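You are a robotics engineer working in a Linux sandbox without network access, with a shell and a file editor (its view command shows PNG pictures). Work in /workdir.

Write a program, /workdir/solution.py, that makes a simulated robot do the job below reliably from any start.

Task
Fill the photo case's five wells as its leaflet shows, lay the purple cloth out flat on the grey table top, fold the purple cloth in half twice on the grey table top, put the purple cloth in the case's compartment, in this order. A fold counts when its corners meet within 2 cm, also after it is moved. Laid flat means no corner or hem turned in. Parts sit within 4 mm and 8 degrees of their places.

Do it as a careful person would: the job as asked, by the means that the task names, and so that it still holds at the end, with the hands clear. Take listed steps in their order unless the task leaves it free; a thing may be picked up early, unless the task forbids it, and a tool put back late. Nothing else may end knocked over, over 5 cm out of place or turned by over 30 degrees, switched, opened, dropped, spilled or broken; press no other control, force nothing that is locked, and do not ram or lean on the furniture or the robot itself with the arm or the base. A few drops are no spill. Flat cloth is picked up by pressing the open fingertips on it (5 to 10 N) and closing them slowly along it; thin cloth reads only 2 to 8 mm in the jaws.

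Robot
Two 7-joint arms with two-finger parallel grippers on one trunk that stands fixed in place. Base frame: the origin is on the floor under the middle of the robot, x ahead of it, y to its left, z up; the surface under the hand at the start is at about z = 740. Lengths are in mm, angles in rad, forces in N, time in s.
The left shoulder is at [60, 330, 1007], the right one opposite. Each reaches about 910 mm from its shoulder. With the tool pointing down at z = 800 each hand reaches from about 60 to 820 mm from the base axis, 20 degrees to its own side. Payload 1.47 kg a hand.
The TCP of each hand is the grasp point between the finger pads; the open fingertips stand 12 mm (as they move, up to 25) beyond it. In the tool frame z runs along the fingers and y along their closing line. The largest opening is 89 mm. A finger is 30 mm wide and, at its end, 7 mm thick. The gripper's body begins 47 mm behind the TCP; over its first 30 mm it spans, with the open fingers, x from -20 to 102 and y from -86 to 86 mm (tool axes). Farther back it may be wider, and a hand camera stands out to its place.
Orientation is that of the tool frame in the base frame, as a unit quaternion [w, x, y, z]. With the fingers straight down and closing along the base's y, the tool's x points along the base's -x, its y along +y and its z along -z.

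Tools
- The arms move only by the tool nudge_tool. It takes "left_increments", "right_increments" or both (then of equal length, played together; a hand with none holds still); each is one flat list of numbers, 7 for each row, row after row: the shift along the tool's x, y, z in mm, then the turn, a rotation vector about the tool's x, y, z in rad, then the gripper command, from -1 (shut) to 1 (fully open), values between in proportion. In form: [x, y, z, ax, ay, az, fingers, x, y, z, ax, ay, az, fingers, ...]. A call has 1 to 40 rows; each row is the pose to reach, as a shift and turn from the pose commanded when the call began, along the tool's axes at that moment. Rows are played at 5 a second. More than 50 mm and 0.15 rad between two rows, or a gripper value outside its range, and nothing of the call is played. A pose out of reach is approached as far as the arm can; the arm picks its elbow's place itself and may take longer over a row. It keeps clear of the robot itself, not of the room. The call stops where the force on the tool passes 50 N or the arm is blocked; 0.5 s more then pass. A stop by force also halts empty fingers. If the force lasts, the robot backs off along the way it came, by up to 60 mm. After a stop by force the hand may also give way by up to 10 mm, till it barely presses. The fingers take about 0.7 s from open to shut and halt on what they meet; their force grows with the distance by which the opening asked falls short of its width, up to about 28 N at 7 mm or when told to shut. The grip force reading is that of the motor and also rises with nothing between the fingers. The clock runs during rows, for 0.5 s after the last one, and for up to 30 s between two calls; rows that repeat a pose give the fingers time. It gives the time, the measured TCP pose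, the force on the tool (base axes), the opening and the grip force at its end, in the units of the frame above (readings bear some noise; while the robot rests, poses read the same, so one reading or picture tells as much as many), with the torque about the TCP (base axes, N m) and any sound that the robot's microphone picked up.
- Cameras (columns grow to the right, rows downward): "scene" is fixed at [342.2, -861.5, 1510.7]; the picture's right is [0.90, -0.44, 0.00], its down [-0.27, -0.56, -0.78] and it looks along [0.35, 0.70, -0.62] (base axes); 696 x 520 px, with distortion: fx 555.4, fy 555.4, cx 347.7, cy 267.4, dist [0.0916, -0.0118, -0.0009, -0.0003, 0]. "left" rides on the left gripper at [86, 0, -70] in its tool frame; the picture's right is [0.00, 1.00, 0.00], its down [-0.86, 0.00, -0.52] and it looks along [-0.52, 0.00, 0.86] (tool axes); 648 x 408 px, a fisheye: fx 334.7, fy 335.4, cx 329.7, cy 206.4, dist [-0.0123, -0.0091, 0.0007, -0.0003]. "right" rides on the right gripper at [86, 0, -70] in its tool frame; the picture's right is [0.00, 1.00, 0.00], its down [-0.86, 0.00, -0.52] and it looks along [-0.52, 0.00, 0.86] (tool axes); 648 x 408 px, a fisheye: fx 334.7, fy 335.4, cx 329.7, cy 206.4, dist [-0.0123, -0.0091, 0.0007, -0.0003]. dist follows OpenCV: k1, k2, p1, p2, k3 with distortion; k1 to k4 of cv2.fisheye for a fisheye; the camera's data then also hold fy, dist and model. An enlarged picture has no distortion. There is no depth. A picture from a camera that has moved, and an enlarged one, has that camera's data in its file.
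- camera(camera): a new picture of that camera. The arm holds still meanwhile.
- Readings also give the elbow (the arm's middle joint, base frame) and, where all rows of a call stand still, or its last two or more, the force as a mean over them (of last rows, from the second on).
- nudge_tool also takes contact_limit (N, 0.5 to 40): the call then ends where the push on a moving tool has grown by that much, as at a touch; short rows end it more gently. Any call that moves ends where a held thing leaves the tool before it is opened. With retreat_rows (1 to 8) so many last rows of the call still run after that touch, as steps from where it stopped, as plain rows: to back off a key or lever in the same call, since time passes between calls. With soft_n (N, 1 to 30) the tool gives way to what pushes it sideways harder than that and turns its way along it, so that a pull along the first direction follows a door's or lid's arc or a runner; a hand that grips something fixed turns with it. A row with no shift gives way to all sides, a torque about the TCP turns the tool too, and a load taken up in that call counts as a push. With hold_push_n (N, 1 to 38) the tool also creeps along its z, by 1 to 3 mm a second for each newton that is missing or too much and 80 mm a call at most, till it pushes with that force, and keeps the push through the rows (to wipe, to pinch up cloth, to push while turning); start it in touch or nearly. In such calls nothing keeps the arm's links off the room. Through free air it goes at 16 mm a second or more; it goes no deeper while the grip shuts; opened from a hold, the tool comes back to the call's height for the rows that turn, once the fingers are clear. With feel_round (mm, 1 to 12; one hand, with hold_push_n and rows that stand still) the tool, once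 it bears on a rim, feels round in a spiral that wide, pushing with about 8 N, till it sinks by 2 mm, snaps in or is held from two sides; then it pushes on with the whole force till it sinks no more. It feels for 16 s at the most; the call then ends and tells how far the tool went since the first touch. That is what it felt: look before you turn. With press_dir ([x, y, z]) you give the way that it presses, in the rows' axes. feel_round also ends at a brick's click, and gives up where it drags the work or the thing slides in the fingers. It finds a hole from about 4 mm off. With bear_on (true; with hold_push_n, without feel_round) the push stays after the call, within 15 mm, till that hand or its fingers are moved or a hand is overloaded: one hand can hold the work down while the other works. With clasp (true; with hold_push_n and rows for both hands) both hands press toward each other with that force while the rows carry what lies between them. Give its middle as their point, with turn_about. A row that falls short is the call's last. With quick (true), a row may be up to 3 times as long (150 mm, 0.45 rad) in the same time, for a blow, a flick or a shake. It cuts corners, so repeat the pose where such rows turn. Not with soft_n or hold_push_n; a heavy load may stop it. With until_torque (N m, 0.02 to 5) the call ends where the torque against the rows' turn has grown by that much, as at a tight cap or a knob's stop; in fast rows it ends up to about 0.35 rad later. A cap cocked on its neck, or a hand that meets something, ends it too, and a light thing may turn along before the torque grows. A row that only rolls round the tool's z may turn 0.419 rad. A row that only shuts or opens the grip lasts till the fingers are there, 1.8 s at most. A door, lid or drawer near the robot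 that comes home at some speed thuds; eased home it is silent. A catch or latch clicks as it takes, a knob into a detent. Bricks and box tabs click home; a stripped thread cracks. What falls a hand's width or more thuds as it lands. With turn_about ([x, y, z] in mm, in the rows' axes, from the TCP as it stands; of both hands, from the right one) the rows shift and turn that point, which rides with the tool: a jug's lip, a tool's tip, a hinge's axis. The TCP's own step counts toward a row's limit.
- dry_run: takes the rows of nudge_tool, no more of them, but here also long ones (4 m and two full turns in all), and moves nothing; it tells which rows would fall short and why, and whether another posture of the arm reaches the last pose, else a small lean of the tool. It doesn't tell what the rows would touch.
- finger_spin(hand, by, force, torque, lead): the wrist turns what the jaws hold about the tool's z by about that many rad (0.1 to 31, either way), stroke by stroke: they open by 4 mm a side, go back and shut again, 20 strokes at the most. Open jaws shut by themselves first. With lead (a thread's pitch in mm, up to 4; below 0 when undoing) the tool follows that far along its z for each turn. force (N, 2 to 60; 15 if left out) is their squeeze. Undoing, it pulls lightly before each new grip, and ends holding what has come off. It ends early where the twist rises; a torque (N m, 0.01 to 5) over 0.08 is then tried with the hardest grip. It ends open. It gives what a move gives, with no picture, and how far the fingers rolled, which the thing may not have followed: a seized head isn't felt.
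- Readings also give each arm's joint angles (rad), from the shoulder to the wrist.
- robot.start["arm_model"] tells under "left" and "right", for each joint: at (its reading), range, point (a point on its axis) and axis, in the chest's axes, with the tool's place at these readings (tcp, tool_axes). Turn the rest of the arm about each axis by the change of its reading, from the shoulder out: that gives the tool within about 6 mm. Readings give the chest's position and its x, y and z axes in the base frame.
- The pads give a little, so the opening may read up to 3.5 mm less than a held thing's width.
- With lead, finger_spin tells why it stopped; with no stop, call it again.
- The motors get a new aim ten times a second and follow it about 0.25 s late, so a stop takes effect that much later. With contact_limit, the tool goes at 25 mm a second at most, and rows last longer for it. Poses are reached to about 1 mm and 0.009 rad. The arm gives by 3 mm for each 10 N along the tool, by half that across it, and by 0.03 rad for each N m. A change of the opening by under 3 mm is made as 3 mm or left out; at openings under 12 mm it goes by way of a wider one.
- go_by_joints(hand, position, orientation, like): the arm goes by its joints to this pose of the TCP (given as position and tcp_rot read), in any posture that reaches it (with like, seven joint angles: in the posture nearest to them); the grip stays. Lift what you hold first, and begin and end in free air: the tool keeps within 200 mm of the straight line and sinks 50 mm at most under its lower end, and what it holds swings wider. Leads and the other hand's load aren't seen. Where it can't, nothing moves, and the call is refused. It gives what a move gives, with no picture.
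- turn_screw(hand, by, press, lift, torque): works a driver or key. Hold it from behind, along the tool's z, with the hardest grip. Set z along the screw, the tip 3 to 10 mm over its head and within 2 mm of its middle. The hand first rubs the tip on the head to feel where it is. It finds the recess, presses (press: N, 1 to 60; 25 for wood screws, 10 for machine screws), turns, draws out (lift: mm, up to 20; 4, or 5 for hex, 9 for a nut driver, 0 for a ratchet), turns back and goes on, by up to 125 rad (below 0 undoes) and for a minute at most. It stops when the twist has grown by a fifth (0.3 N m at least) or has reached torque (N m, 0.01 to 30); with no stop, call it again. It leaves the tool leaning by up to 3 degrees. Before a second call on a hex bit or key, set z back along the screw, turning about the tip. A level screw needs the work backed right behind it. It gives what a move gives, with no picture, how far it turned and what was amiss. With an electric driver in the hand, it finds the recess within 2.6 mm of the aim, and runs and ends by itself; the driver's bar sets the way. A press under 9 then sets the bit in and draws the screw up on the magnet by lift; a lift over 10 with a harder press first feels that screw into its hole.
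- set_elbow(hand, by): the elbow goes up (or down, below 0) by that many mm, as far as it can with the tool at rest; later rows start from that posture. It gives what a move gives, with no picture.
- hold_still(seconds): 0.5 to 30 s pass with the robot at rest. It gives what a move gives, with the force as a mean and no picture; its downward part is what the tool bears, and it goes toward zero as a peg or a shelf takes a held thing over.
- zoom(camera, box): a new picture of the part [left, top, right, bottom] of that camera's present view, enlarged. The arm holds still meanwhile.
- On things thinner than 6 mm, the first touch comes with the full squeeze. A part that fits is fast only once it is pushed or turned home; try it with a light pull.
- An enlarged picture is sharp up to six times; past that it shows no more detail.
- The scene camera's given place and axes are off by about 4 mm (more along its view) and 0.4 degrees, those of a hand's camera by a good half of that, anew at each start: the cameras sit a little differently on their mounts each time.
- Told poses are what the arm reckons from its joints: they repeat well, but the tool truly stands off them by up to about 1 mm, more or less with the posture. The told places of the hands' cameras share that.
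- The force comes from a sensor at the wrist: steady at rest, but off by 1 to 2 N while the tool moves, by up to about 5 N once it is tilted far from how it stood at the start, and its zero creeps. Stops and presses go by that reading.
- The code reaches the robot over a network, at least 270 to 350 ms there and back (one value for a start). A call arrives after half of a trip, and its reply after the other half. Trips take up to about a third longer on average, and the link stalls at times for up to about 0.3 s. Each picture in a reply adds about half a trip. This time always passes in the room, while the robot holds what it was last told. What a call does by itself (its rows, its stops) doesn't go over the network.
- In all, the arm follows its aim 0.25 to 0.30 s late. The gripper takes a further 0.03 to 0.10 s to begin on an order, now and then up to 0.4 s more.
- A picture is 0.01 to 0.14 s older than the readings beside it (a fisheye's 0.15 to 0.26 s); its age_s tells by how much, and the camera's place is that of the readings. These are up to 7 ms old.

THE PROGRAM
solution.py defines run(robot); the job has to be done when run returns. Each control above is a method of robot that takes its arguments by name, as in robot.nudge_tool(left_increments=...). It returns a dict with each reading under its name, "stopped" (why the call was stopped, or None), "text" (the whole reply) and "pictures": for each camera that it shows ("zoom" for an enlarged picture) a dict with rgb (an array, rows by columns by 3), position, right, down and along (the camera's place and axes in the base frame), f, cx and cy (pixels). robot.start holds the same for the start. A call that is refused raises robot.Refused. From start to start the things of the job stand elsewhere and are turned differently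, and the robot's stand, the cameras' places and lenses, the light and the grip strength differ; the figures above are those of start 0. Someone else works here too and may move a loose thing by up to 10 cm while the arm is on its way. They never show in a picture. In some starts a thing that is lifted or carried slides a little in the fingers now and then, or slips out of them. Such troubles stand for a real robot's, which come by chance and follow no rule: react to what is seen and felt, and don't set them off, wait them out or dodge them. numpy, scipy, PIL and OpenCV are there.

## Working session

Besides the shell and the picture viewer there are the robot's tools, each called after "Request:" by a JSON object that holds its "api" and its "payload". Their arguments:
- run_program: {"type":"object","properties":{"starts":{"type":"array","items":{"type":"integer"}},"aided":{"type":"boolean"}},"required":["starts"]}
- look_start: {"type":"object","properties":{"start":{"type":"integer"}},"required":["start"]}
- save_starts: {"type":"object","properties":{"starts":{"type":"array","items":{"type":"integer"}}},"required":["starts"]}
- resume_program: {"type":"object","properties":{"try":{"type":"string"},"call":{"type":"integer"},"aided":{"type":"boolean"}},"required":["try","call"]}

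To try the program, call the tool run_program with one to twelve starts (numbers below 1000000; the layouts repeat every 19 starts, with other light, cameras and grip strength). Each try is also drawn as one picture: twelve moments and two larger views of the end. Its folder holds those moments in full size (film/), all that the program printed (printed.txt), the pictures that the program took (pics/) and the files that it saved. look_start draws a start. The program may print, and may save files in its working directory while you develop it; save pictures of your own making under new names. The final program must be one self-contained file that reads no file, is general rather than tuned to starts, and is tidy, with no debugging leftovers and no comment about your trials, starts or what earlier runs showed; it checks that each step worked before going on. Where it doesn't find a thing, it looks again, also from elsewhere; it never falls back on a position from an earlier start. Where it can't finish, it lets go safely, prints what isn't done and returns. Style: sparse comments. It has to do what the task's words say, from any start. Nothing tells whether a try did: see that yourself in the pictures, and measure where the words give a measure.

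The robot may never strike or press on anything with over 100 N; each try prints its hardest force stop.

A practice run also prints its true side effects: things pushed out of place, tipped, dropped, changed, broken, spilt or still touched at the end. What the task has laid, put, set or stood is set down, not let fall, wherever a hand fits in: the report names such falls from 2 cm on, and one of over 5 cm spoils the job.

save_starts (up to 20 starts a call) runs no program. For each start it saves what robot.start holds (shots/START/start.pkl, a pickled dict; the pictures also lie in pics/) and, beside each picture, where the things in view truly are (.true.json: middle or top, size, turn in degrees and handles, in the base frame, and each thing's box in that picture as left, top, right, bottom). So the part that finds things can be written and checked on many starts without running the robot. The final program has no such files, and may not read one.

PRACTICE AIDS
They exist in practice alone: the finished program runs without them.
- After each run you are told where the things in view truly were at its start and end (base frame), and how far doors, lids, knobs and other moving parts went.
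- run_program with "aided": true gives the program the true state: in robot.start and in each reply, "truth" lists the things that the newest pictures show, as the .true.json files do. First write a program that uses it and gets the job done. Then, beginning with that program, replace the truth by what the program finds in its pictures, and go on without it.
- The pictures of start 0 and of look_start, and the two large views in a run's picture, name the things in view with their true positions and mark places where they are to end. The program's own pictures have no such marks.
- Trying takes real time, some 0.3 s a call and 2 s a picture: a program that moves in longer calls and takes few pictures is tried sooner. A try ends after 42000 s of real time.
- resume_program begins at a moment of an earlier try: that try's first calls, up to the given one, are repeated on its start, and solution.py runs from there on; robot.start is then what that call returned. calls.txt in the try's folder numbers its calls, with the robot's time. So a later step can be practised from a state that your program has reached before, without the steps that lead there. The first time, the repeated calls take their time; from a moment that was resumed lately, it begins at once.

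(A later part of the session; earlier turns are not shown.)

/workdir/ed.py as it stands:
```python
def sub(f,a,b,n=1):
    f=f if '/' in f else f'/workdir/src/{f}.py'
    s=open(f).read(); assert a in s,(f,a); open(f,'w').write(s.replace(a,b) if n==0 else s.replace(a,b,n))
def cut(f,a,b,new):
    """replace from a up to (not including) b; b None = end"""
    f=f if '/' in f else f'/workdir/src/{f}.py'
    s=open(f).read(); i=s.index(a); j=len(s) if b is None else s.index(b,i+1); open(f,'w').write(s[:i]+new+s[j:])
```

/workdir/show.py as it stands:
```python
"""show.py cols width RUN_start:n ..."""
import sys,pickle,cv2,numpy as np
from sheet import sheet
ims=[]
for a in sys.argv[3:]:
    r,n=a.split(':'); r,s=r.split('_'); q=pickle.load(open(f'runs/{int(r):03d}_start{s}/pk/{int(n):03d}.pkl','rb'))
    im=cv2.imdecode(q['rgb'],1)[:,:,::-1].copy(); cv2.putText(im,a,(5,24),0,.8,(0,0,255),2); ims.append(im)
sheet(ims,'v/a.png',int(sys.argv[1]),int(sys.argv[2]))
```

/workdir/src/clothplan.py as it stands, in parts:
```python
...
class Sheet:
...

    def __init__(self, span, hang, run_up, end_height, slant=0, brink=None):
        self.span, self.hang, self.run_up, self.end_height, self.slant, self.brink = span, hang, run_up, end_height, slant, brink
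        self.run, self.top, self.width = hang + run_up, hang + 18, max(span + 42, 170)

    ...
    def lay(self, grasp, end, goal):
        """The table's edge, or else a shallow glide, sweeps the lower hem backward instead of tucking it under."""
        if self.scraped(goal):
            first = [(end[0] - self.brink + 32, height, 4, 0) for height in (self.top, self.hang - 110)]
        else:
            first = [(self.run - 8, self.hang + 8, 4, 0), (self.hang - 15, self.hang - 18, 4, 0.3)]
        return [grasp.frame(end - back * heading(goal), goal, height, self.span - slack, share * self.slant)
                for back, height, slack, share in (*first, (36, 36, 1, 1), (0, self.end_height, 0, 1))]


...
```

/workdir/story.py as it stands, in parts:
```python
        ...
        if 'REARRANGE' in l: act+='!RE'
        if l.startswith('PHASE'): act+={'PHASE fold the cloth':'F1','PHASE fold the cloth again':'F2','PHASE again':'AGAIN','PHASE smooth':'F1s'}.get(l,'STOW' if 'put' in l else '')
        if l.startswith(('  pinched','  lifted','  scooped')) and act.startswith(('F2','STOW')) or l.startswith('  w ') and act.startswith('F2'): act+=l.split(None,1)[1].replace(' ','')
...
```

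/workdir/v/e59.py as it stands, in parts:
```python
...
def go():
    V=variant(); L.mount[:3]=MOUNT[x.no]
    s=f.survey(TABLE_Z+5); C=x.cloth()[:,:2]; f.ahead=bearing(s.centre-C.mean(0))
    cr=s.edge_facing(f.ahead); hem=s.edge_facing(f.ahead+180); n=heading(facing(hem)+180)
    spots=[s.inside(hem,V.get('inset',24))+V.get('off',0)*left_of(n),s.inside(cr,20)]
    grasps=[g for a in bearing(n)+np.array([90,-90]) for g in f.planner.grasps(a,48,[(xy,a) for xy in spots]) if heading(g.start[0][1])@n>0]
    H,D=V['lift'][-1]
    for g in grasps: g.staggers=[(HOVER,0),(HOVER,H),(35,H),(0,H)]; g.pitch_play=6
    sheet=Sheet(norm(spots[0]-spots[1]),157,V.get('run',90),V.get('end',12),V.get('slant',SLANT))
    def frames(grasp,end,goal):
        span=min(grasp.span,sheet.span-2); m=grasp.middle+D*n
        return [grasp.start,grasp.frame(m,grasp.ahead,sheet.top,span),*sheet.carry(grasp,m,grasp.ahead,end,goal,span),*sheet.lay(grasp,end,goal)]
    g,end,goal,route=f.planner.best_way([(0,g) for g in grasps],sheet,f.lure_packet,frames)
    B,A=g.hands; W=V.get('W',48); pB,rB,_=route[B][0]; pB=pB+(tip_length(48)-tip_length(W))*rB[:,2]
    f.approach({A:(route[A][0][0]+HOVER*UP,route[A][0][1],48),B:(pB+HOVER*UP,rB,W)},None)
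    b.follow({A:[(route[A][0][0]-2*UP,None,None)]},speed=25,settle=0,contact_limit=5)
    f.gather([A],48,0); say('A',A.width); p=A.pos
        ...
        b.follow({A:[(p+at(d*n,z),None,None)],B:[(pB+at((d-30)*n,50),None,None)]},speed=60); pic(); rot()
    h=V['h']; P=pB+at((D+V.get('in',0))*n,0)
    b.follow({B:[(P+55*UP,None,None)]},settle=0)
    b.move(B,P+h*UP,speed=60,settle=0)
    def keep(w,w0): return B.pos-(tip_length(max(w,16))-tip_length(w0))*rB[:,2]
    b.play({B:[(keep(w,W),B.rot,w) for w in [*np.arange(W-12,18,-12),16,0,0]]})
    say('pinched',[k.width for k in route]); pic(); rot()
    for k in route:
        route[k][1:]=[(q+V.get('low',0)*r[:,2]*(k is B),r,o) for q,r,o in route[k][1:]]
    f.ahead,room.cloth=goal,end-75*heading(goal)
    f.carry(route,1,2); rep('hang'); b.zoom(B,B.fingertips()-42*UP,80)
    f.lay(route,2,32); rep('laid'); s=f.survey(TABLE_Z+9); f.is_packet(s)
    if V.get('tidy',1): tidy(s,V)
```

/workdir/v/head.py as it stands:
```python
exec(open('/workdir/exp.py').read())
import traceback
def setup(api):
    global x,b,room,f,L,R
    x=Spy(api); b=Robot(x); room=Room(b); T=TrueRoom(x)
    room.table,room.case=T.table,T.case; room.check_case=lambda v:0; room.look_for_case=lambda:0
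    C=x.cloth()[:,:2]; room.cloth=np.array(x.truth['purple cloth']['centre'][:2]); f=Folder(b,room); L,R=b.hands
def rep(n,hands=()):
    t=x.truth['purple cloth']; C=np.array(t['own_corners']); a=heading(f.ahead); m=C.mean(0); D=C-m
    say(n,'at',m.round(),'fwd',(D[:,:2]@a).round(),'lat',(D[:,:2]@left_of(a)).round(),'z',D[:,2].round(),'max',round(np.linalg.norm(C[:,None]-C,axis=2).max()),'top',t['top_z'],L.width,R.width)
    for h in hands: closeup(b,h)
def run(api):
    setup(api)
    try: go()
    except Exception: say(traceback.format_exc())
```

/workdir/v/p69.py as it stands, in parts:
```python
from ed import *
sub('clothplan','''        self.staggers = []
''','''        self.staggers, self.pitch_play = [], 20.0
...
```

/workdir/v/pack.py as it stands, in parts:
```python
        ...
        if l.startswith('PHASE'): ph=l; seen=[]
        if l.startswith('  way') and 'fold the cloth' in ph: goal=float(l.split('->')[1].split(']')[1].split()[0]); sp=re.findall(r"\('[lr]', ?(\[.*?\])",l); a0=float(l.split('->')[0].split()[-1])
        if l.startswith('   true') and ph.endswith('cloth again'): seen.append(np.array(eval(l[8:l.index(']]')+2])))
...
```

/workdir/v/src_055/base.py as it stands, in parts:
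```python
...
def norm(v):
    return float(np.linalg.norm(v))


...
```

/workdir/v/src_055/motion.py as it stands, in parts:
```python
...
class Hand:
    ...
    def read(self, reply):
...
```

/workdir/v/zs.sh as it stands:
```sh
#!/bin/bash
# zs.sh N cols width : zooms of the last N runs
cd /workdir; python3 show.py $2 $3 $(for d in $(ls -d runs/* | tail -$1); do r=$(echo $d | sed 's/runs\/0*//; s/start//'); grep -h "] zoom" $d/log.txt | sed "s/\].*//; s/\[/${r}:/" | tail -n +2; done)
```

View /workdir/v/a.png

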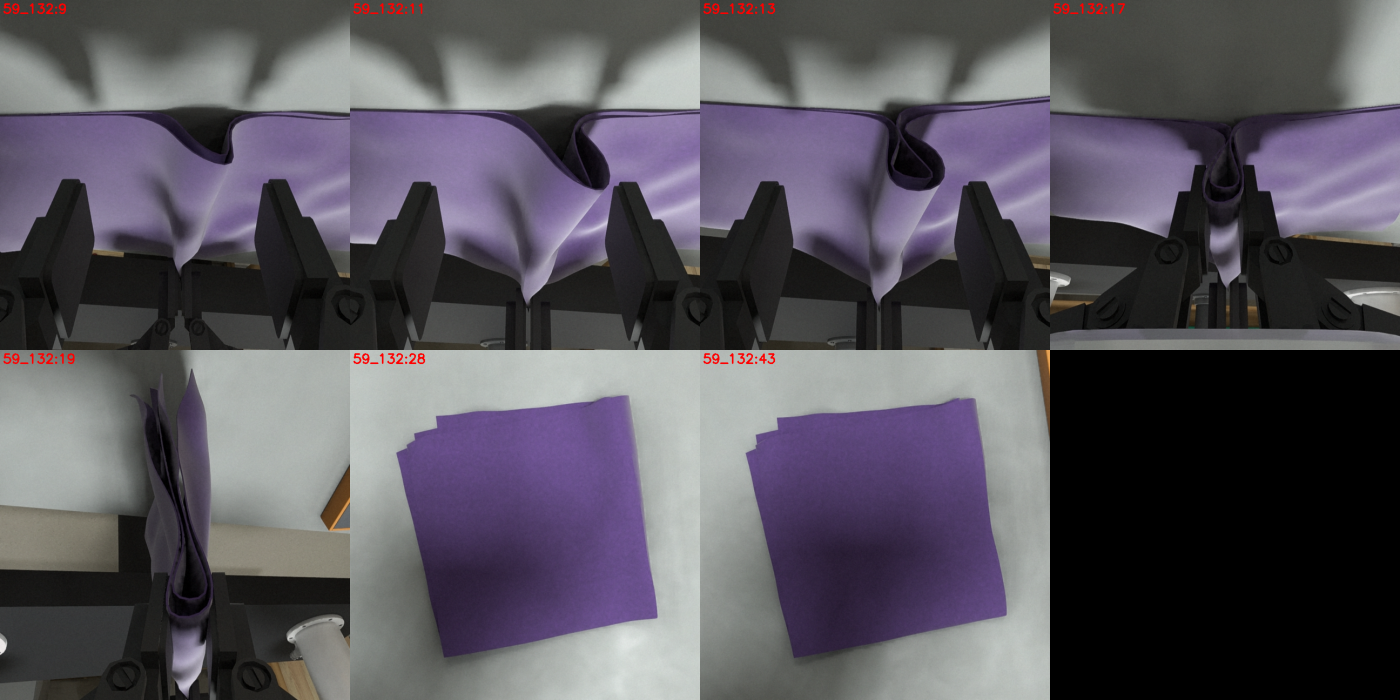

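```bash
cd /workdir
python3 v/pack.py '055*' | cut -c1-150; python3 v/pack2.py '055*' again
```

```text
055_start123 315 fol max 33 c2(60,88,0) c1(72,62,0) c3(82,81,1) c0(92,79,2)   oblong [169.7, 172.4, 173.4, 180.4] 5.0 5.0 -7.0
055_start123 333 put max 17 c2(74,86,5) c1(90,80,5) c3(81,86,7) c0(91,84,9)   oblong [169.3, 170.5, 172.4, 179.8] 2.0 2.0 -5.0
055_start125 179 fol max 35 c0(78,83,0) c1(78,47,0) c3(78,81,1) c2(94,76,0)   oblong [167.3, 170.3, 172.1, 187.7] 2.8 2.8 -7.1
055_start127 111 fol max 50 c2(82,82,0) c1(50,52,5) c0(80,87,1) c3(89,83,0)   oblong [168.4, 169.5, 172.7, 175.8] 2.8 3.5 -5.1
055_start127 129 put max 43 c2(82,81,10) c1(60,50,12) c0(76,87,14) c3(84,84,15)   oblong [170.0, 172.4, 172.9, 179.2] 2.0 2.0 -5.7
055_start130 160 fol max 20 c2(65,88,0) c3(74,90,0) c1(72,78,16) c0(74,88,5)   oblong [166.7, 170.6, 170.9, 172.0] 2.0 2.1 -4.3
055_start130 178 put max 24 c2(75,84,5) c3(82,80,5) c1(74,69,24) c0(81,79,10)   oblong [167.3, 170.0, 172.8, 173.9] 2.0 2.0 -5.7
055_start130 402 fol max 26 c3(64,89,0) c0(84,83,0) c1(88,80,0) c2(84,80,7)   oblong [167.5, 168.9, 172.4, 174.2] 3.1 3.1 -5.3
055_start130 422 put max 18 c3(72,87,5) c0(85,82,5) c1(87,78,7) c2(82,78,12)   oblong [166.8, 170.1, 174.2, 176.6] 2.0 3.0 -4.9
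055_start132 109 fol max 19 c1(90,71,0) c0(75,79,0) c2(90,80,1) c3(83,79,15)   oblong [160.9, 169.0, 173.6, 176.7] 2.1 3.5 -7.3
055_start132 129 put max 19 c1(85,76,5) c0(79,83,5) c2(83,83,7) c3(76,81,21)   oblong [164.5, 169.3, 176.8, 178.4] 2.8 2.8 -8.0
055_start136 149 fol max 36 c0(48,85,0) c1(36,84,0) c3(62,68,0) c2(70,94,4)   oblong [168.4, 168.7, 172.4, 173.7] 4.3 4.3 -6.0
055_start136 167 put max 16 c0(92,84,5) c1(78,89,5) c3(92,81,6) c2(82,89,11)   oblong [167.2, 170.3, 173.2, 179.8] 2.0 2.0 -6.1
055_start137 191 fol max 23 c0(67,87,0) c3(87,76,0) c1(82,81,3) c2(88,81,2)   oblong [167.0, 170.1, 170.4, 172.3] 2.0 2.1 -4.9
055_start137 211 put max 15 c0(77,89,5) c3(89,81,7) c1(82,84,9) c2(89,84,8)   oblong [168.5, 170.5, 172.3, 177.2] 2.0 2.0 -4.3
055_start137 404 fol max 26 c1(87,75,0) c2(65,85,0) c3(73,85,19) c0(82,82,1)   oblong [166.2, 167.3, 169.1, 172.1] 2.0 3.0 -4.3
055_start137 424 put max 27 c1(92,79,5) c2(76,86,5) c3(76,83,27) c0(87,83,7)   oblong [169.1, 169.5, 170.0, 176.5] 2.0 2.0 -5.6
055_start138 331 fol max 44 c0(71,90,4) c1(34,75,-1) c2(74,93,6) c3(74,92,5)   oblong [165.4, 165.5, 170.1, 170.3] 2.1 2.8 -5.6
055_start138 351 put max 12 c0(84,81,10) c1(85,79,5) c2(78,86,11) c3(84,85,11)   oblong [166.0, 170.1, 172.6, 177.5] 2.1 3.0 -5.3
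055_start123 315   w [2.4, 3.6] [[10,10,10,10,6,24,36],[0,0,0,0,6,24,36]]
       c2( 117, -88, 0) c1( 131, -61, 0) c3( 144, -79, 1) c0( 153, -77, 1)
       c2( 127, -91, 0) c1( 139, -65, 0) c3( 149, -84, 1) c0( 159, -82, 2)
055_start125 179   w [2.0, 2.3] [[0,0,0,0,0,2,20,40],[0,0,10,45,45,32,40,40]]
       c0( 134,  81, 0) c1( 136,  47, 0) c3( 142,  82, 0) c2( 156,  78, 0)
       c0( 151,  82, 0) c1( 151,  47, 0) c3( 151,  81, 1) c2( 168,  76, 0)
055_start127 111   w [2.9, 3.5] [[10,10,10,10,12,36,46],[0,0,10,10,8,8,24]]
       c2( 137,  91, 0) c1( 105,  62, 5) c0( 143,  98, 1) c3( 151,  94, 0)
       c2( 152,  91, 0) c1( 119,  61, 5) c0( 149,  96, 1) c3( 159,  92, 0)
055_start130 160   w [4.0, 4.0] [[0,0,0,0,0,0,2,20,40],[0,0,0,32,58,58,44,40,40]]
       c2( 106,  97, 0) c3( 117, 100, 0) c1( 122,  88,16) c0( 123,  99, 3)
       c2( 127,  99, 0) c3( 136, 100, 0) c1( 134,  89,16) c0( 136,  99, 5)
055_start130 402   w [4.5, 2.8] [[0,0,0,0,0,0,2,20,40],[0,0,0,32,58,58,44,40,40]]
       c3( 116,  96, 0) c0( 137,  91, 0) c1( 149,  84, 0) c2( 148,  83, 6)
       c3( 134,  91, 0) c0( 154,  85, 0) c1( 158,  82, 0) c2( 155,  82, 7)
055_start132 109   w [2.7, 2.1] [[20,20,20,20,17,19,24],[0,0,10,10,11,24,36]]
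       c1( 154,  61, 0) c0( 121,  78, 0) c2( 155,  71, 0) c3( 147,  73,14)
       c1( 165,  68, 0) c0( 150,  77, 0) c2( 165,  77, 1) c3( 158,  76,15)
055_start136 149   w [3.1, 2.8] [[0,0,0,0,0,0,2,20,40],[0,0,0,32,58,58,44,40,40]]
       c0( 104,  85, 0) c1(  90,  84, 0) c3( 119,  67, 0) c2( 128,  94, 3)
       c0( 110,  88, 0) c1(  97,  87, 0) c3( 124,  72, 0) c2( 132,  97, 4)
055_start137 191   w [3.2, 2.9] [[10,10,20,20,22,32,40],[0,0,10,10,6,19,19]]
       c0( 123,  90, 0) c3( 144,  79, 0) c1( 143,  82, 3) c2( 148,  83, 1)
       c0( 134,  94, 0) c3( 154,  83, 0) c1( 149,  88, 3) c2( 156,  87, 2)
055_start137 404   w [3.6, 2.9] [[10,10,20,20,22,32,40],[0,0,10,10,6,19,19]]
       c1( 134,  79, 0) c2( 112,  88, 0) c3( 131,  85,19) c0( 138,  84, 1)
       c1( 152,  80, 0) c2( 130,  90, 0) c3( 138,  90,19) c0( 147,  87, 1)
055_start138 331   w [3.2, 3.2] [[0,0,0,0,0,0,0,2,20,40],[0,10,10,20,45,58,58,44,40,32]]
       c0( 109,  95, 2) c1(  69,  82,-1) c2( 127,  99, 1) c3( 121,  99, 0)
       c0( 131,  99, 4) c1(  94,  85,-1) c2( 134, 103, 6) c3( 134, 102, 5)
```

```bash
cd /workdir && cat > v/p70.py <<'E'
from ed import *
sub('clothplan','end_height, slant=0, brink=None):','end_height, slant=0, brink=None, tug=0):')
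sub('clothplan','self.run, self.top, self.width = hang + run_up, hang + 18, max(span + 42, 170)','self.tug, self.run, self.top, self.width = tug, hang + run_up + tug, hang + 18, max(span + 42, 170)')
sub('clothplan','(self.hang - 15, self.hang - 18, 4, 0.3)]','(self.hang - 15 + self.tug, self.hang - 18, 4, 0.3)]')
sub('clothplan','(*first, (36, 36, 1, 1), (0, self.end_height, 0, 1))]','(*first, (36 + self.tug, 36, 1, 1), (0, self.end_height, 0, 1))]')
sub('v/e59.py',"V.get('slant',SLANT))","V.get('slant',SLANT),tug=V.get('tug',0))")
sub('v/e59.py',"f.lay(route,2,32)","f.lay(route,2,32) if 1 else 0")
E
PYTHONPATH=. python3 v/p70.py; cp v/e59.py solution.py; cat > v/queue <<'E'
dict(lift=[(70,0),(45,30)],W=64,h=26,td=40,tug=70,run=70,th=60)
E
```

```text
(no output)
```

Request:
{"api": "resume_program", "payload": {"try": "055_start132", "call": 88, "aided": true}}

```text
start 132: the program ran to its end; ended at 356 s after 42 calls; force stops 0; side effects: none; picture: runs/060_start132/film.png
truly, at the start (base frame, mm): orange photo case middle [560.0, -205.0, 753.0], turned -80.0 degrees; puck light middle [673.0, -425.0, 765.0], turned -90.0 degrees; macro lens middle [423.0, -425.0, 768.0], turned -90.0 degrees; ball head middle [503.0, -445.0, 777.0], turned -176.0 degrees; putty pot middle [599.0, -436.0, 767.0], turned -134.0 degrees; lens spray middle [525.0, -399.0, 780.0], turned -179.0 degrees; purple cloth middle [487.0, 62.0, 758.0], its own corners [[499.0, 198.0, 741.0], [534.0, 68.0, 741.0], [380.0, 5.0, 761.0], [390.0, 9.0, 741.0]], 23% lying open; grey table top top [749.0, -60.0, 740.0], turned 90.0 degrees; case's compartment top [616.0, -196.0, 745.0], turned -80.0 degrees; narrow plywood board middle [555.0, -425.0, 744.0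], turned -90.0 degrees; cross coupler middle [695.0, -585.0, 753.0], turned -45.0 degrees; nylon spacer middle [790.0, -580.0, 758.0], turned -90.0 degrees; nylon spacer middle [790.0, -610.0, 758.0], turned -90.0 degrees
truly, at the end (base frame, mm): orange photo case middle [560.0, -205.0, 753.0], turned -80.0 degrees; puck light middle [673.0, -425.0, 765.0], turned -90.0 degrees; macro lens middle [423.0, -425.0, 768.0], turned -90.0 degrees; ball head middle [503.0, -445.0, 777.0], turned -176.0 degrees; putty pot middle [599.0, -436.0, 767.0], turned -134.0 degrees; lens spray middle [525.0, -399.0, 780.0], turned -179.0 degrees; purple cloth middle [537.0, 52.0, 743.0], its own corners [[600.0, 134.0, 741.0], [597.0, 149.0, 741.0], [597.0, 152.0, 744.0], [598.0, 144.0, 756.0]], 27% lying open; grey table top top [749.0, -60.0, 740.0], turned 90.0 degrees; case's compartment top [616.0, -196.0, 745.0], turned -80.0 degrees; narrow plywood board middle [555.0, -425.0, 744.0], turned -90.0 degrees
```

```bash
cd /workdir && ./ll 1 | grep -v "   true"; grep -h "  way" $(ls -d runs/* | tail -1)/log.txt; v/zs.sh 1 3 350
```

```text
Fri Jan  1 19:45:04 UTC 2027
== runs/060_start132
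VARIANT dict(lift=[(70,0),(45,30)],W=64,h=26,td=40,tug=70,run=70,th=60)
survey [476.4,104.8] 50.4 [([437,-83],0),([600,-40],0),([515,292],0.1),([350,246],0)] [339,168,343,171]
  way 5.2 [('l',[537,121],-165),('r',[414,87],-165)] -75 -> [530,45] 285 
A 3.9
PIC 9
  hem [[-121,147],[-120,149],[-115,-149],[-112,-149]] quad [[53,-119],[49,125],[-120,149],[-115,-149]] 823
PIC 11
  hem [[-121,135],[-120,137],[-114,-138],[-112,-138]] quad [[56,-133],[51,139],[-120,137],[-114,-138]] 804
pinched [3.3,3.9]
PIC 15
  hem [[-121,135],[-120,137],[-115,-137],[-112,-136]] quad [[56,-133],[51,139],[-120,137],[-115,-137]] 804
hang at [530,120,763] fwd [15,12,-4,-23] lat [4,-1,-0,-3] z [4,-4,-5,5] max 39 top 936 3.3 3.9
laid at [580,199,748] fwd [35,-11,-15,-9] lat [-2,-2,2,2] z [-7,-7,-2,16] max 50 top 764 32.1 31.5
survey [518.3,112.3] 25.2 [([620,46],0),([584,217],0.4),([418,179],0),([454,11],0)] [169,169,172,168]
  oblong [168.4,168.5,169.3,172.1] 3.1969 4 -4.1969
  scooped [3.3]
scooped at [580,200,748] fwd [35,-12,-15,-9] lat [-2,-2,1,2] z [-7,-7,-2,15] max 50 top 763 88.8 3.3
tidied at [598,145,746] fwd [11,-4,-7,1] lat [-1,0,1,-0] z [-4,-4,-2,10] max 18 top 757 88.8 31.5
survey [533.5,48.5] 25.5 [([467,-52],0),([633,-21],0),([601,151],0.2),([433,117],0)] [171,168,173,171]
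  oblong [167.8,170.6,171,172.8] 2 2.1969 -4
3
  way 5.2 [('l', [537.0, 121.0], -165), ('r', [414.0, 87.0], -165)] -75 -> [530.0, 45.0] 285 [[20, 17, 17, 17, 17, 16, 15], [-10, -9, -9, -9, -9, -9, -8]]
```

View /workdir/v/a.png

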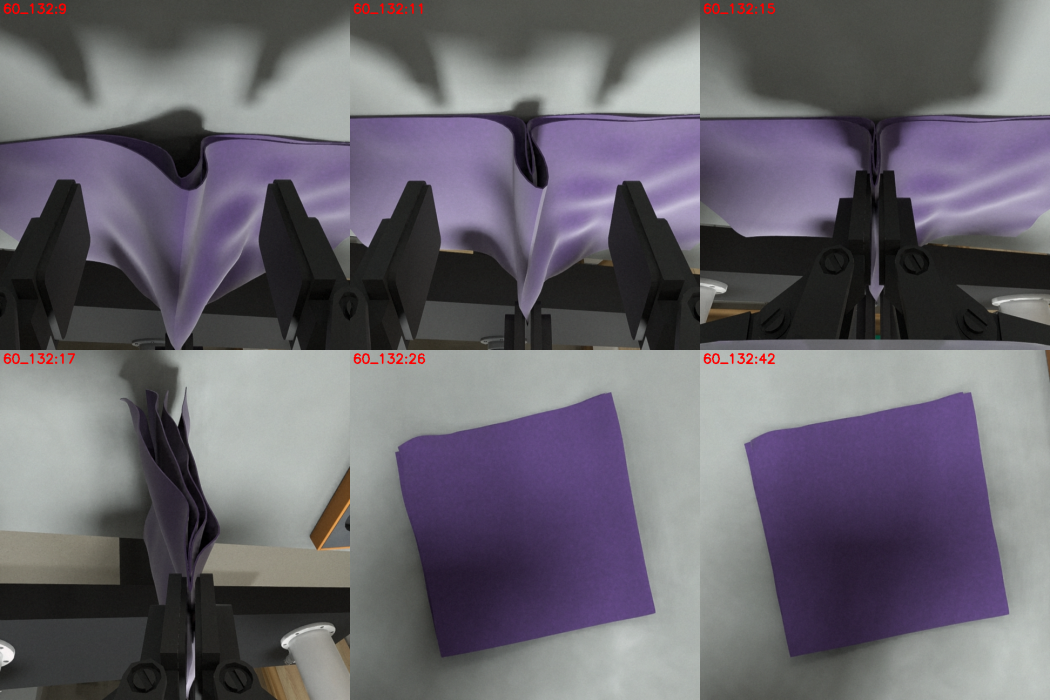

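```bash
cd /workdir
cat > v/p71.py <<'E'
from ed import *
sub('clothplan','(36 + self.tug, 36, 1, 1)','(36 + 0.3 * self.tug, 36, 1, 1)')
sub('v/e59.py',"spots[1]),157,","spots[1]),V.get('hang',157),")
E
PYTHONPATH=. python3 v/p71.py; cp v/e59.py solution.py; cat > v/queue <<'E'
dict(lift=[(70,0),(45,30)],W=64,h=26,td=40,tug=100,run=70,th=60,hang=146,te=12)
E
```

```text
(no output)
```

Request:
{"api": "resume_program", "payload": {"try": "055_start132", "call": 88, "aided": true}}

```text
start 132: the program ran to its end; ended at 355 s after 41 calls; force stops 0; side effects: none; picture: runs/061_start132/film.png
truly, at the start (base frame, mm): orange photo case middle [560.0, -205.0, 753.0], turned -80.0 degrees; puck light middle [673.0, -425.0, 765.0], turned -90.0 degrees; macro lens middle [423.0, -425.0, 768.0], turned -90.0 degrees; ball head middle [503.0, -445.0, 777.0], turned -176.0 degrees; putty pot middle [599.0, -436.0, 767.0], turned -134.0 degrees; lens spray middle [525.0, -399.0, 780.0], turned -179.0 degrees; purple cloth middle [487.0, 62.0, 758.0], its own corners [[499.0, 198.0, 741.0], [534.0, 68.0, 741.0], [380.0, 5.0, 761.0], [390.0, 9.0, 741.0]], 23% lying open; grey table top top [749.0, -60.0, 740.0], turned 90.0 degrees; case's compartment top [616.0, -196.0, 745.0], turned -80.0 degrees; narrow plywood board middle [555.0, -425.0, 744.0], turned -90.0 degrees; cross coupler middle [695.0, -585.0, 753.0], turned -45.0 degrees; nylon spacer middle [790.0, -580.0, 758.0], turned -90.0 degrees; nylon spacer middle [790.0, -610.0, 758.0], turned -90.0 degrees
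truly, at the end (base frame, mm): orange photo case middle [560.0, -205.0, 753.0], turned -80.0 degrees; puck light middle [673.0, -425.0, 765.0], turned -90.0 degrees; macro lens middle [423.0, -425.0, 768.0], turned -90.0 degrees; ball head middle [503.0, -445.0, 777.0], turned -176.0 degrees; putty pot middle [599.0, -436.0, 767.0], turned -134.0 degrees; lens spray middle [525.0, -399.0, 780.0], turned -179.0 degrees; purple cloth middle [536.0, 50.0, 743.0], its own corners [[597.0, 141.0, 741.0], [583.0, 154.0, 741.0], [588.0, 156.0, 742.0], [590.0, 146.0, 756.0]], 27% lying open; grey table top top [749.0, -60.0, 740.0], turned 90.0 degrees; case's compartment top [616.0, -196.0, 745.0], turned -80.0 degrees; narrow plywood board middle [555.0, -425.0, 744.0], turned -90.0 degrees
```

```bash
cd /workdir && ./ll 1 | grep -v "   true"; grep -h "  way" $(ls -d runs/* | tail -1)/log.txt; grep -A1 "  w " $(ls -d runs/* | tail -1)/log.txt
```

```text
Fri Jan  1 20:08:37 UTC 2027
== runs/061_start132
VARIANT dict(lift=[(70,0),(45,30)],W=64,h=26,td=40,tug=100,run=70,th=60,hang=146,te=12)
survey [476.4,104.9] 50.4 [([437,-83],0),([600,-40],0),([515,292],0.1),([350,246],0)] [339,168,343,171]
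  way 6 [('l',[536,121],-165),('r',[414,87],15)] -75 -> [530,45] 285 
A 6.9
PIC 9
  hem [[-124,150],[-123,151],[-120,-150],[-117,-149]] quad [[48,-121],[46,126],[-123,151],[-120,-150]] 823
PIC 11
  hem [[-123,137],[-122,139],[-120,-139],[-117,-137]] quad [[50,-135],[48,138],[-122,139],[-120,-139]] 804
pinched [3.3,2.7]
PIC 15
  hem [[-123,137],[-122,139],[-120,-139],[-117,-137]] quad [[50,-135],[48,138],[-122,139],[-120,-139]] 804
hang at [525,123,752] fwd [28,13,-11,-30] lat [4,2,1,-7] z [6,-4,-6,4] max 59 top 926 3.3 2.7
laid at [570,212,745] fwd [12,-5,-9,2] lat [5,-6,0,1] z [-4,-4,-3,11] max 21 top 758 32.1 32.1
survey [515.9,110.5] 25.5 [([458,5],0),([623,51],0),([574,219],0.5),([409,168],0)] [170,168,175,170]
  oblong [168,170.3,170.4,175.1] 2.1969 2.8 -4.9968996
  scooped [3.6]
scooped at [570,210,745] fwd [11,-6,-8,3] lat [5,-6,0,1] z [-4,-4,-3,11] max 21 top 757 88.8 3.6
tidied at [590,149,745] fwd [10,-6,-7,3] lat [5,-5,0,-0] z [-4,-4,-3,11] max 19 top 756 88.8 32.4
survey [534.2,47.2] 25.6 [([476,-59],0),([640,-15],0.1),([594,156],0.4),([428,106],0)] [170,168,176,171]
  oblong [168.2,170.3,170.6,175.5] 2.8 2.8 -4.9968996
1
  way 6.0 [('l', [536.0, 121.0], -165), ('r', [414.0, 87.0], 15)] -75 -> [530.0, 45.0] 285 [[10, 9, 9, 9, 9, 9, 9], [20, 20, 20, 20, 17, 21, 21]]
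  w [3.3, 2.7]
   true [[536, 97, 758], [530, 111, 748], [523, 134, 747], [511, 150, 757]] 0.06 926.0 d [18, 24, 22, 59, 41, 44]
--
  w [3.3, 2.7]
   true [[563, 254, 741], [549, 268, 741], [553, 274, 742], [556, 263, 755]] 0.23 796.0 d [20, 7, 17, 18, 22, 16]
--
  w [3.3]
   true [[597, 140, 741], [583, 154, 741], [589, 156, 742], [591, 145, 756]] 0.23 808.0 d [20, 6, 18, 17, 18, 19]
```

```bash
cd /workdir
python3 - <<'E'
from ed import *
sub('v/e59.py',"q+V.get('low',0)*r[:,2]*(k is B)","q-V.get('low',0)*r[:,2]*(k is A)")
E
cp v/e59.py solution.py; cat > v/queue <<'E'
dict(lift=[(70,0),(42,22)],W=64,h=4,low=18,td=40,tug=100,run=70,th=60,hang=128,te=12,end=8)
E
```

```text
(no output)
```

Request:
{"api": "resume_program", "payload": {"try": "055_start132", "call": 88, "aided": true}}

```text
start 132: the program ran to its end; ended at 355 s after 41 calls; force stops 0; side effects: none; picture: runs/062_start132/film.png
truly, at the start (base frame, mm): orange photo case middle [560.0, -205.0, 753.0], turned -80.0 degrees; puck light middle [673.0, -425.0, 765.0], turned -90.0 degrees; macro lens middle [423.0, -425.0, 768.0], turned -90.0 degrees; ball head middle [503.0, -445.0, 777.0], turned -176.0 degrees; putty pot middle [599.0, -436.0, 767.0], turned -134.0 degrees; lens spray middle [525.0, -399.0, 780.0], turned -179.0 degrees; purple cloth middle [487.0, 62.0, 758.0], its own corners [[499.0, 198.0, 741.0], [534.0, 68.0, 741.0], [380.0, 5.0, 761.0], [390.0, 9.0, 741.0]], 23% lying open; grey table top top [749.0, -60.0, 740.0], turned 90.0 degrees; case's compartment top [616.0, -196.0, 745.0], turned -80.0 degrees; narrow plywood board middle [555.0, -425.0, 744.0], turned -90.0 degrees; cross coupler middle [695.0, -585.0, 753.0], turned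 -45.0 degrees; nylon spacer middle [790.0, -580.0, 758.0], turned -90.0 degrees; nylon spacer middle [790.0, -610.0, 758.0], turned -90.0 degrees
truly, at the end (base frame, mm): orange photo case middle [560.0, -206.0, 753.0], turned -80.0 degrees; puck light middle [673.0, -425.0, 765.0], turned -90.0 degrees; macro lens middle [423.0, -425.0, 768.0], turned -90.0 degrees; ball head middle [503.0, -445.0, 777.0], turned -176.0 degrees; putty pot middle [599.0, -436.0, 767.0], turned -134.0 degrees; lens spray middle [525.0, -399.0, 780.0], turned -179.0 degrees; purple cloth middle [553.0, 11.0, 743.0], its own corners [[627.0, 94.0, 741.0], [614.0, 106.0, 741.0], [615.0, 110.0, 744.0], [616.0, 100.0, 757.0]], 27% lying open; grey table top top [749.0, -60.0, 740.0], turned 90.0 degrees; case's compartment top [616.0, -196.0, 745.0], turned -80.0 degrees; narrow plywood board middle [555.0, -425.0, 744.0], turned -90.0 degrees
```

```bash
cd /workdir && ./ll 1 | grep -v "   true"; grep -h "  way" $(ls -d runs/* | tail -1)/log.txt; grep -A1 "  w " $(ls -d runs/* | tail -1)/log.txt; v/zs.sh 2 6 280
```

```text
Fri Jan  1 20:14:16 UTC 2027
== runs/062_start132
VARIANT dict(lift=[(70,0),(42,22)],W=64,h=4,low=18,td=40,tug=100,run=70,th=60,hang=128,te=12,end=8)
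survey [476.4,104.9] 50.4 [([437,-83],0),([600,-40],0),([515,292],0.1),([350,246],0)] [339,168,343,171]
  way 5.6 [('l',[536,121],-165),('r',[414,87],-165)] -75 -> [545,25] 285 
A 3.9
PIC 9
  hem [[-120,147],[-119,150],[-114,-151],[-112,-150]] quad [[53,-120],[50,125],[-119,150],[-114,-151]] 824
PIC 11
  hem [[-120,142],[-119,145],[-115,-145],[-112,-144]] quad [[54,-130],[51,134],[-119,145],[-115,-145]] 801
pinched [4.5,3.9]
PIC 15
  hem [[-136,115],[-132,116],[-126,-124],[-127,-119]] quad [[43,-126],[35,131],[-136,115],[-126,-124]] 801
hang at [542,120,761] fwd [12,6,-5,-13] lat [7,-2,-3,-1] z [6,-4,-7,4] max 27 top 925 3.9 3.9
laid at [604,168,746] fwd [10,-4,-8,2] lat [6,-3,-1,-2] z [-4,-4,-2,10] max 20 top 760 32.4 32.1
survey [536.5,74.8] 25.5 [([469,-26],0),([638,6],0),([608,175],0.5),([437,145],0)] [172,168,171,172]
  oblong [168,171.3,172.2,172.3] 3.1969 4.3938 -6.5906997
  scooped [3.3]
scooped at [604,168,746] fwd [10,-4,-8,2] lat [6,-3,-1,-2] z [-4,-4,-2,10] max 20 top 759 88.8 3.3
tidied at [618,102,746] fwd [11,-4,-8,2] lat [6,-3,-1,-3] z [-5,-5,-2,11] max 20 top 759 88.8 32.4
survey [550.4,8.5] 25.6 [([483,-93],0),([651,-63],0),([622,109],0.5),([451,78],0)] [171,168,171,174]
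  oblong [167.7,171.1,171.5,174] 3 3.5969 -7.5906997
3
  way 5.6 [('l', [536.0, 121.0], -165), ('r', [414.0, 87.0], -165)] -75 -> [545.0, 25.0] 285 [[20, 17, 17, 17, 17, 15, 21], [-10, -9, -9, -9, -9, -9, -8]]
  w [3.9, 3.9]
   true [[552, 110, 767], [542, 114, 757], [538, 124, 754], [538, 133, 765]] 0.06 925.0 d [15, 11, 14, 27, 24, 21]
--
  w [3.9, 3.9]
   true [[601, 206, 741], [588, 218, 741], [588, 226, 742], [590, 217, 755]] 0.21 816.0 d [18, 8, 16, 21, 24, 14]
--
  w [3.3]
   true [[628, 93, 741], [615, 106, 741], [616, 109, 744], [617, 99, 756]] 0.23 808.0 d [18, 4, 16, 20, 20, 17]
```

View /workdir/v/a.png

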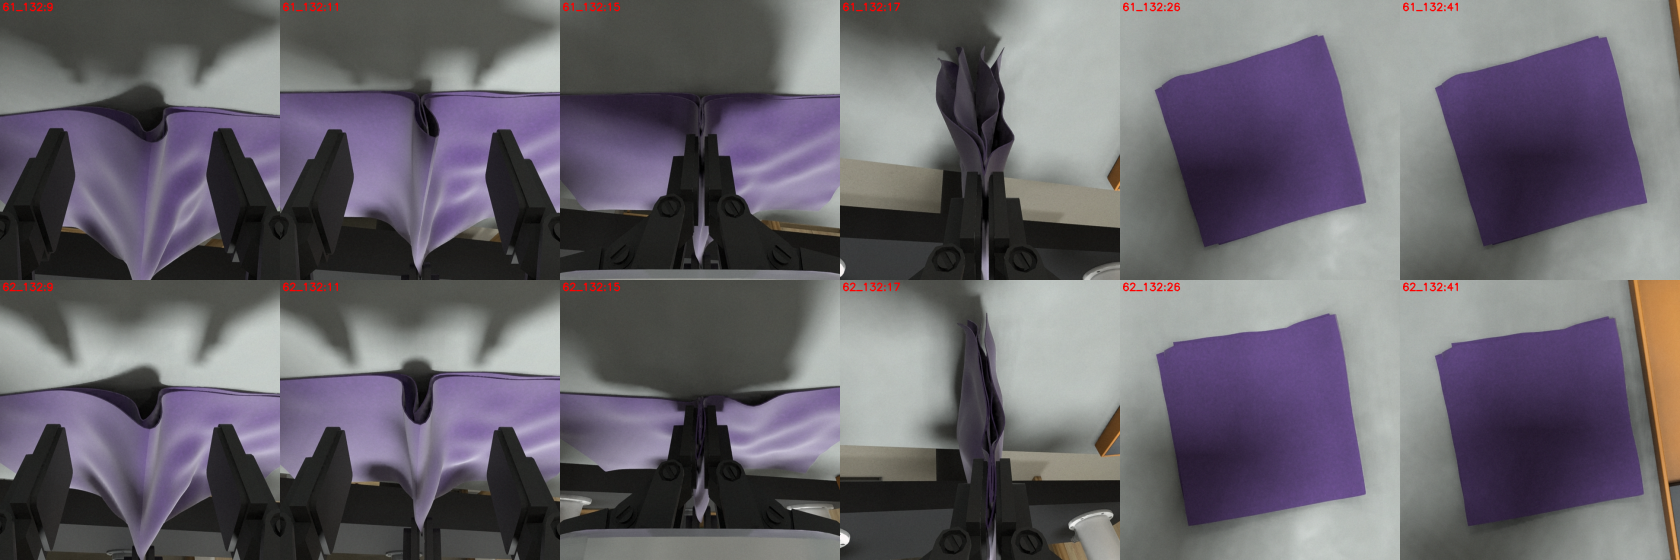

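```bash
cd /workdir
cat > v/curls.py <<'E'
exec(open('dev.py').read())
import re
for d in sorted(sum((glob.glob('runs/'+g) for g in sys.argv[1].split(',')),[])):
    L=open(d+'/log.txt').read().split('\n'); out=[]; act=''; spots=[]; C0=None
    for i,l in enumerate(L):
        if l.startswith('PHASE fold the cloth'): break
        if l.startswith('  way') and not act: spots=[np.array(eval(s)) for s in re.findall(r"\('[lr]', ?(\[.*?\])",l)]; act='w'
        if l.startswith('  pinched') and C0 is not None and spots:
            W=eval(l[10:]); act=' '.join('c%d@%d'%(np.linalg.norm(C0[:,:2]-s,axis=1).argmin(),np.linalg.norm(C0[:,:2]-s,axis=1).min())+'w%.0f'%w for s,w in zip(spots,W))
        if l.startswith('  span'): act+='(%d)'%float(l.split()[1])
        if l.startswith('survey') and L[i+1].startswith('   true'):
            sh=float(l.split(']')[1].split()[0]); c=L[i+1]; C0=np.array(eval(c[8:c.index(']]')+2]))
            e=C0[2]-C0[0]; g=C0[3]-C0[1]; face='+-'[int(e[0]*g[1]-e[1]*g[0]<0)]
            if act or not out: out.append(f"{act} ->{sh:.0f}"+(face+' z'+','.join(str(z-741) for z in C0[:,2]) if sh>55 else ''))
            act=''; spots=[]
    print(d[5:],' | '.join(out[1:8]),'END',C0[:,2]-741 if C0 is not None else '')
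E
python3 v/curls.py '054*,055*'
```

```text
054_start104 c1@14w4 c0@20w2(234) ->66- z0,0,0,0 | c3@44w11 c2@23w4(239) ->88- z0,0,0,-1 | c1@31w7 c0@25w7 ->100- z0,0,0,9 END [0 0 0 9]
054_start106 c1@13w4 c0@20w3(189) ->60- z0,0,0,1 | c3@22w6 c2@73w2(168) ->88- z0,0,0,-1 | c1@33w11 c0@28w2 ->90+ z2,1,2,18 | c2@34w2 c3@28w2 ->87- z0,0,10,1 | c0@31w8 c3@24w2(249) ->90+ z0,14,-6,0 | c1@30w3 c2@42w2(255) ->98- z0,14,11,0 END [0 1 5 0]
054_start107 c1@6w13 c0@21w11(274) ->76- z0,0,0,0 | c3@13w2 c2@29w2(260) ->99- z0,0,0,0 | c1@23w2 c0@20w11 ->100- z11,0,0,0 | c2@29w3 c1@25w5 ->101- z5,0,0,0 | c2@28w6 c1@28w0 ->98- z3,0,0,0 END [3 0 0 0]
054_start108 c1@14w3 c0@21w3(215) ->61- z0,0,0,0 | c3@28w4 c2@28w3(198) ->87- z0,0,0,0 | c1@21w2 c0@27w6(281) ->89+ z4,1,0,5 | c2@24w8 c3@27w2 ->88+ z3,15,8,1 | c0@30w2 c1@21w2(298) ->94+ z16,11,4,5 | c2@24w2 c3@34w7 ->90+ z15,9,7,10 | c0@28w2 c1@25w2 ->96+ z16,18,3,11 END [14 13  2 24]
054_start109 c1@18w4 c0@21w3(284) ->70- z0,0,0,0 | c3@21w2 c2@36w2(289) ->93- z0,13,-3,0 | c2@31w2 c1@28w2 ->99+ z10,13,11,10 END [ 5 11  9 10]
054_start110 c1@24w8 c0@24w2(163) ->55- z0,1,0,0 | c0@69w13 c3@15w3(199) ->74- z3,0,0,0 | c3@19w3 c2@26w6(274) ->100- z0,0,0,0 | c1@17w2 c0@23w3(280) ->91+ z3,1,6,15 | c2@18w4 c3@21w2 ->101+ z8,15,0,21 END [ 8 15  0 21]
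054_start111 c1@25w30 c0@24w32 ->22 | c1@25w4 c0@22w2(236) ->58- z0,0,0,0 | c3@24w6 c2@28w6(217) ->83- z1,-1,5,0 | c3@24w6 c2@25w2(293) ->98- z0,-1,0,0 | c3@23w4 c2@30w7 ->93+ z1,0,2,1 END [1 0 2 9]
054_start112 c1@27w5 c0@23w2(222) ->67- z0,0,0,0 | c0@25w2 c3@4w2(258) ->92- z3,0,0,0 | c2@24w2 c1@20w2 ->103+ z6,10,10,27 END [ 3  8  7 21]
054_start114 c1@6w8 c0@20w2(125) ->41 | c0@18w13 c3@23w2(279) ->100- z12,0,0,0 | c2@29w6 c1@27w6(276) ->101- z9,0,0,0 | c0@19w2 c3@25w2 ->102+ z3,22,8,22 END [ 0  7  8 17]
054_start116 c1@22w3 c0@21w3(174) ->57- z0,0,0,0 | c0@61w3 c3@20w2(182) ->68- z-52,0,0,0 | c3@17w2 c2@29w2(312) ->101- z0,0,0,0 END [0 0 0 0]
054_start119 c1@21w9 c0@26w6(213) ->52 | c3@20w5 c2@41w5(235) ->92- z0,2,0,0 | c1@22w3 c0@23w2 ->100+ z12,0,0,12 END [ 5  0  0 11]
054_start121 c1@12w4 c0@23w2(221) ->62- z2,0,0,0 | c0@22w2 c3@22w2(251) ->83- z7,0,0,0 | c3@17w2 c2@34w7(277) ->97- z0,0,0,0 | c1@26w4 c0@25w2(277) ->90+ z1,2,-9,3 | c3@23w2 c0@21w7(270) ->90+ z1,7,2,0 | c1@22w3 c2@29w6(266) ->91- z8,12,23,6 | c0@23w8 c3@24w6 ->90- z0,6,6,5 END [11 14 11  0]
055_start123 c1@11w5 c0@18w2(210) ->64- z0,2,0,0 | c3@14w6 c2@35w7(202) ->93- z0,3,0,2 | c0@28w4 c3@35w8 ->102- z0,0,0,0 END [0 0 0 0]
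055_start124 c2@32w13 c1@40w2(309) ->29 | c2@19w11 c0@97w3(366) ->61- z0,5,7,0 | c3@22w2 c0@27w4(295) ->75+ z0,5,0,0 | c2@24w2 c3@18w4(226) ->74+ z5,5,15,0 | c1@25w2 c2@26w3(294) ->94+ z3,0,15,5 | c0@25w5 c1@31w6(290) ->99+ z0,4,8,5 | c3@29w2 c0@25w2 ->101+ z0,9,9,0 END [0 9 9 0]
055_start125 c1@15w8 c0@17w10(253) ->74- z1,0,0,0 | c1@136w3 c0@33w3(112) ->44 | c2@64w2 c1@86w12(253) ->40 | c2@63w4 c0@124w7(329) ->39 | c3@46w1 c0@59w2 ->37 | c2@107w4 c0@79w4(291) ->40 | c0@25w13 c3@25w2(300) ->98- z2,0,0,0 END [1 0 0 0]
055_start127 c1@18w12 c0@19w3(233) ->63- z0,0,0,0 | c3@16w2 c2@18w2(220) ->81- z0,0,2,0 | c1@28w7 c0@30w7(302) ->102- z0,0,0,0 END [0 0 0 0]
055_start129 c1@21w3 c0@18w3(196) ->68- z0,0,5,0 | c0@34w2 c3@15w14(283) ->24 | c0@27w2 c1@21w3(271) ->30 | c1@46w3 c0@45w4(309) ->44 | c3@47w2 c0@63w2(200) ->55 | w ->32 | c2@29w2 c1@20w2(251) ->75- z6,7,8,0 END [7 0 0 1]
055_start130 c1@28w4 c0@26w2(133) ->42 | c2@25w13 c1@32w10(272) ->91- z0,16,0,0 | c3@31w7 c2@17w6 ->99- z0,20,0,0 | c3@21w7 c2@21w2 ->101- z0,20,0,0 END [ 0 14  0  0]
055_start132 c1@35w4 c0@25w2(246) ->60- z12,0,0,0 | c0@54w7 c3@25w3(258) ->70- z2,0,0,0 | c3@26w3 c2@32w7(305) ->100- z0,0,0,12 END [ 0  0  0 11]
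055_start133 c1@8w34 c0@20w34 ->26 | c1@33w4 c0@18w2(250) ->63- z0,0,0,0 | c0@21w12 c3@26w2(287) ->40 | c3@29w4 c1@7w3(252) ->49 | c3@25w7 c1@61w2(355) ->41 | c3@58w3 c1@54w5(303) ->39 | w ->33 END [ 5 17  6  2]
055_start134 c1@16w8 c0@23w7(174) ->48 | c3@17w10 c2@40w3(197) ->81- z0,2,0,0 | c0@24w2 c3@28w2(285) ->92- z0,6,-28,0 | c0@26w2 c3@39w2(290) ->96- z0,4,-2,0 | c1@30w7 c0@21w6(307) ->100- z0,25,0,0 END [ 0 12  0  0]
055_start136 c1@20w33 c0@21w32 ->22 | c1@30w5 c0@18w2(206) ->73- z2,31,0,0 | c2@25w2 c3@25w2(302) ->77+ z-5,9,0,0 | c1@25w3 c2@56w2(195) ->79+ z6,14,-68,-70 | c0@24w2 c1@34w9(300) ->102+ z13,9,1,2 | c0@23w2 c1@26w2 ->102+ z12,3,2,4 END [12  3  2  4]
055_start137 c1@27w6 c0@22w3(239) ->62- z2,0,0,0 | c0@51w2 c3@29w2(236) ->66- z2,11,0,2 | c3@49w3 c2@54w2(299) ->86- z0,10,0,0 | c3@28w2 c2@27w12(314) ->87- z0,6,0,0 | c3@13w3 c2@19w12(320) ->88- z0,7,0,0 | c3@15w3 c2@17w12 ->88- z0,7,0,0 | c1@31w2 c0@26w2 ->91+ z1,17,0,1 END [5 0 0 1]
055_start138 c1@22w8 c0@25w3(206) ->53 | c2@48w3 c3@17w3(188) ->59+ z-17,0,14,1 | c1@30w2 c2@26w4(215) ->68+ z0,0,49,-73 | c1@27w2 c0@25w4(274) ->75- z24,0,0,0 | c3@31w2 c2@28w2(295) ->88- z10,17,15,12 | c1@23w2 c0@27w3(288) ->98- z0,2,0,0 | c1@29w2 c0@29w2(293) ->94- z0,0,0,0 END [11  8  0  1]
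```

```bash
cd /workdir && python3 surveys.py '054*' 150 0 6 && cp v/a.png v/b.png && python3 surveys.py '055*' 150 0 5 && python3 -c "
import cv2,numpy as np
a,b=cv2.imread('v/b.png'),cv2.imread('v/a.png'); print(a.shape,b.shape); cv2.imwrite('v/a.png',np.vstack([a,b]) if a.shape[1]==b.shape[1] else a)"
```

```text
(900, 1800, 3) (750, 1800, 3)
```

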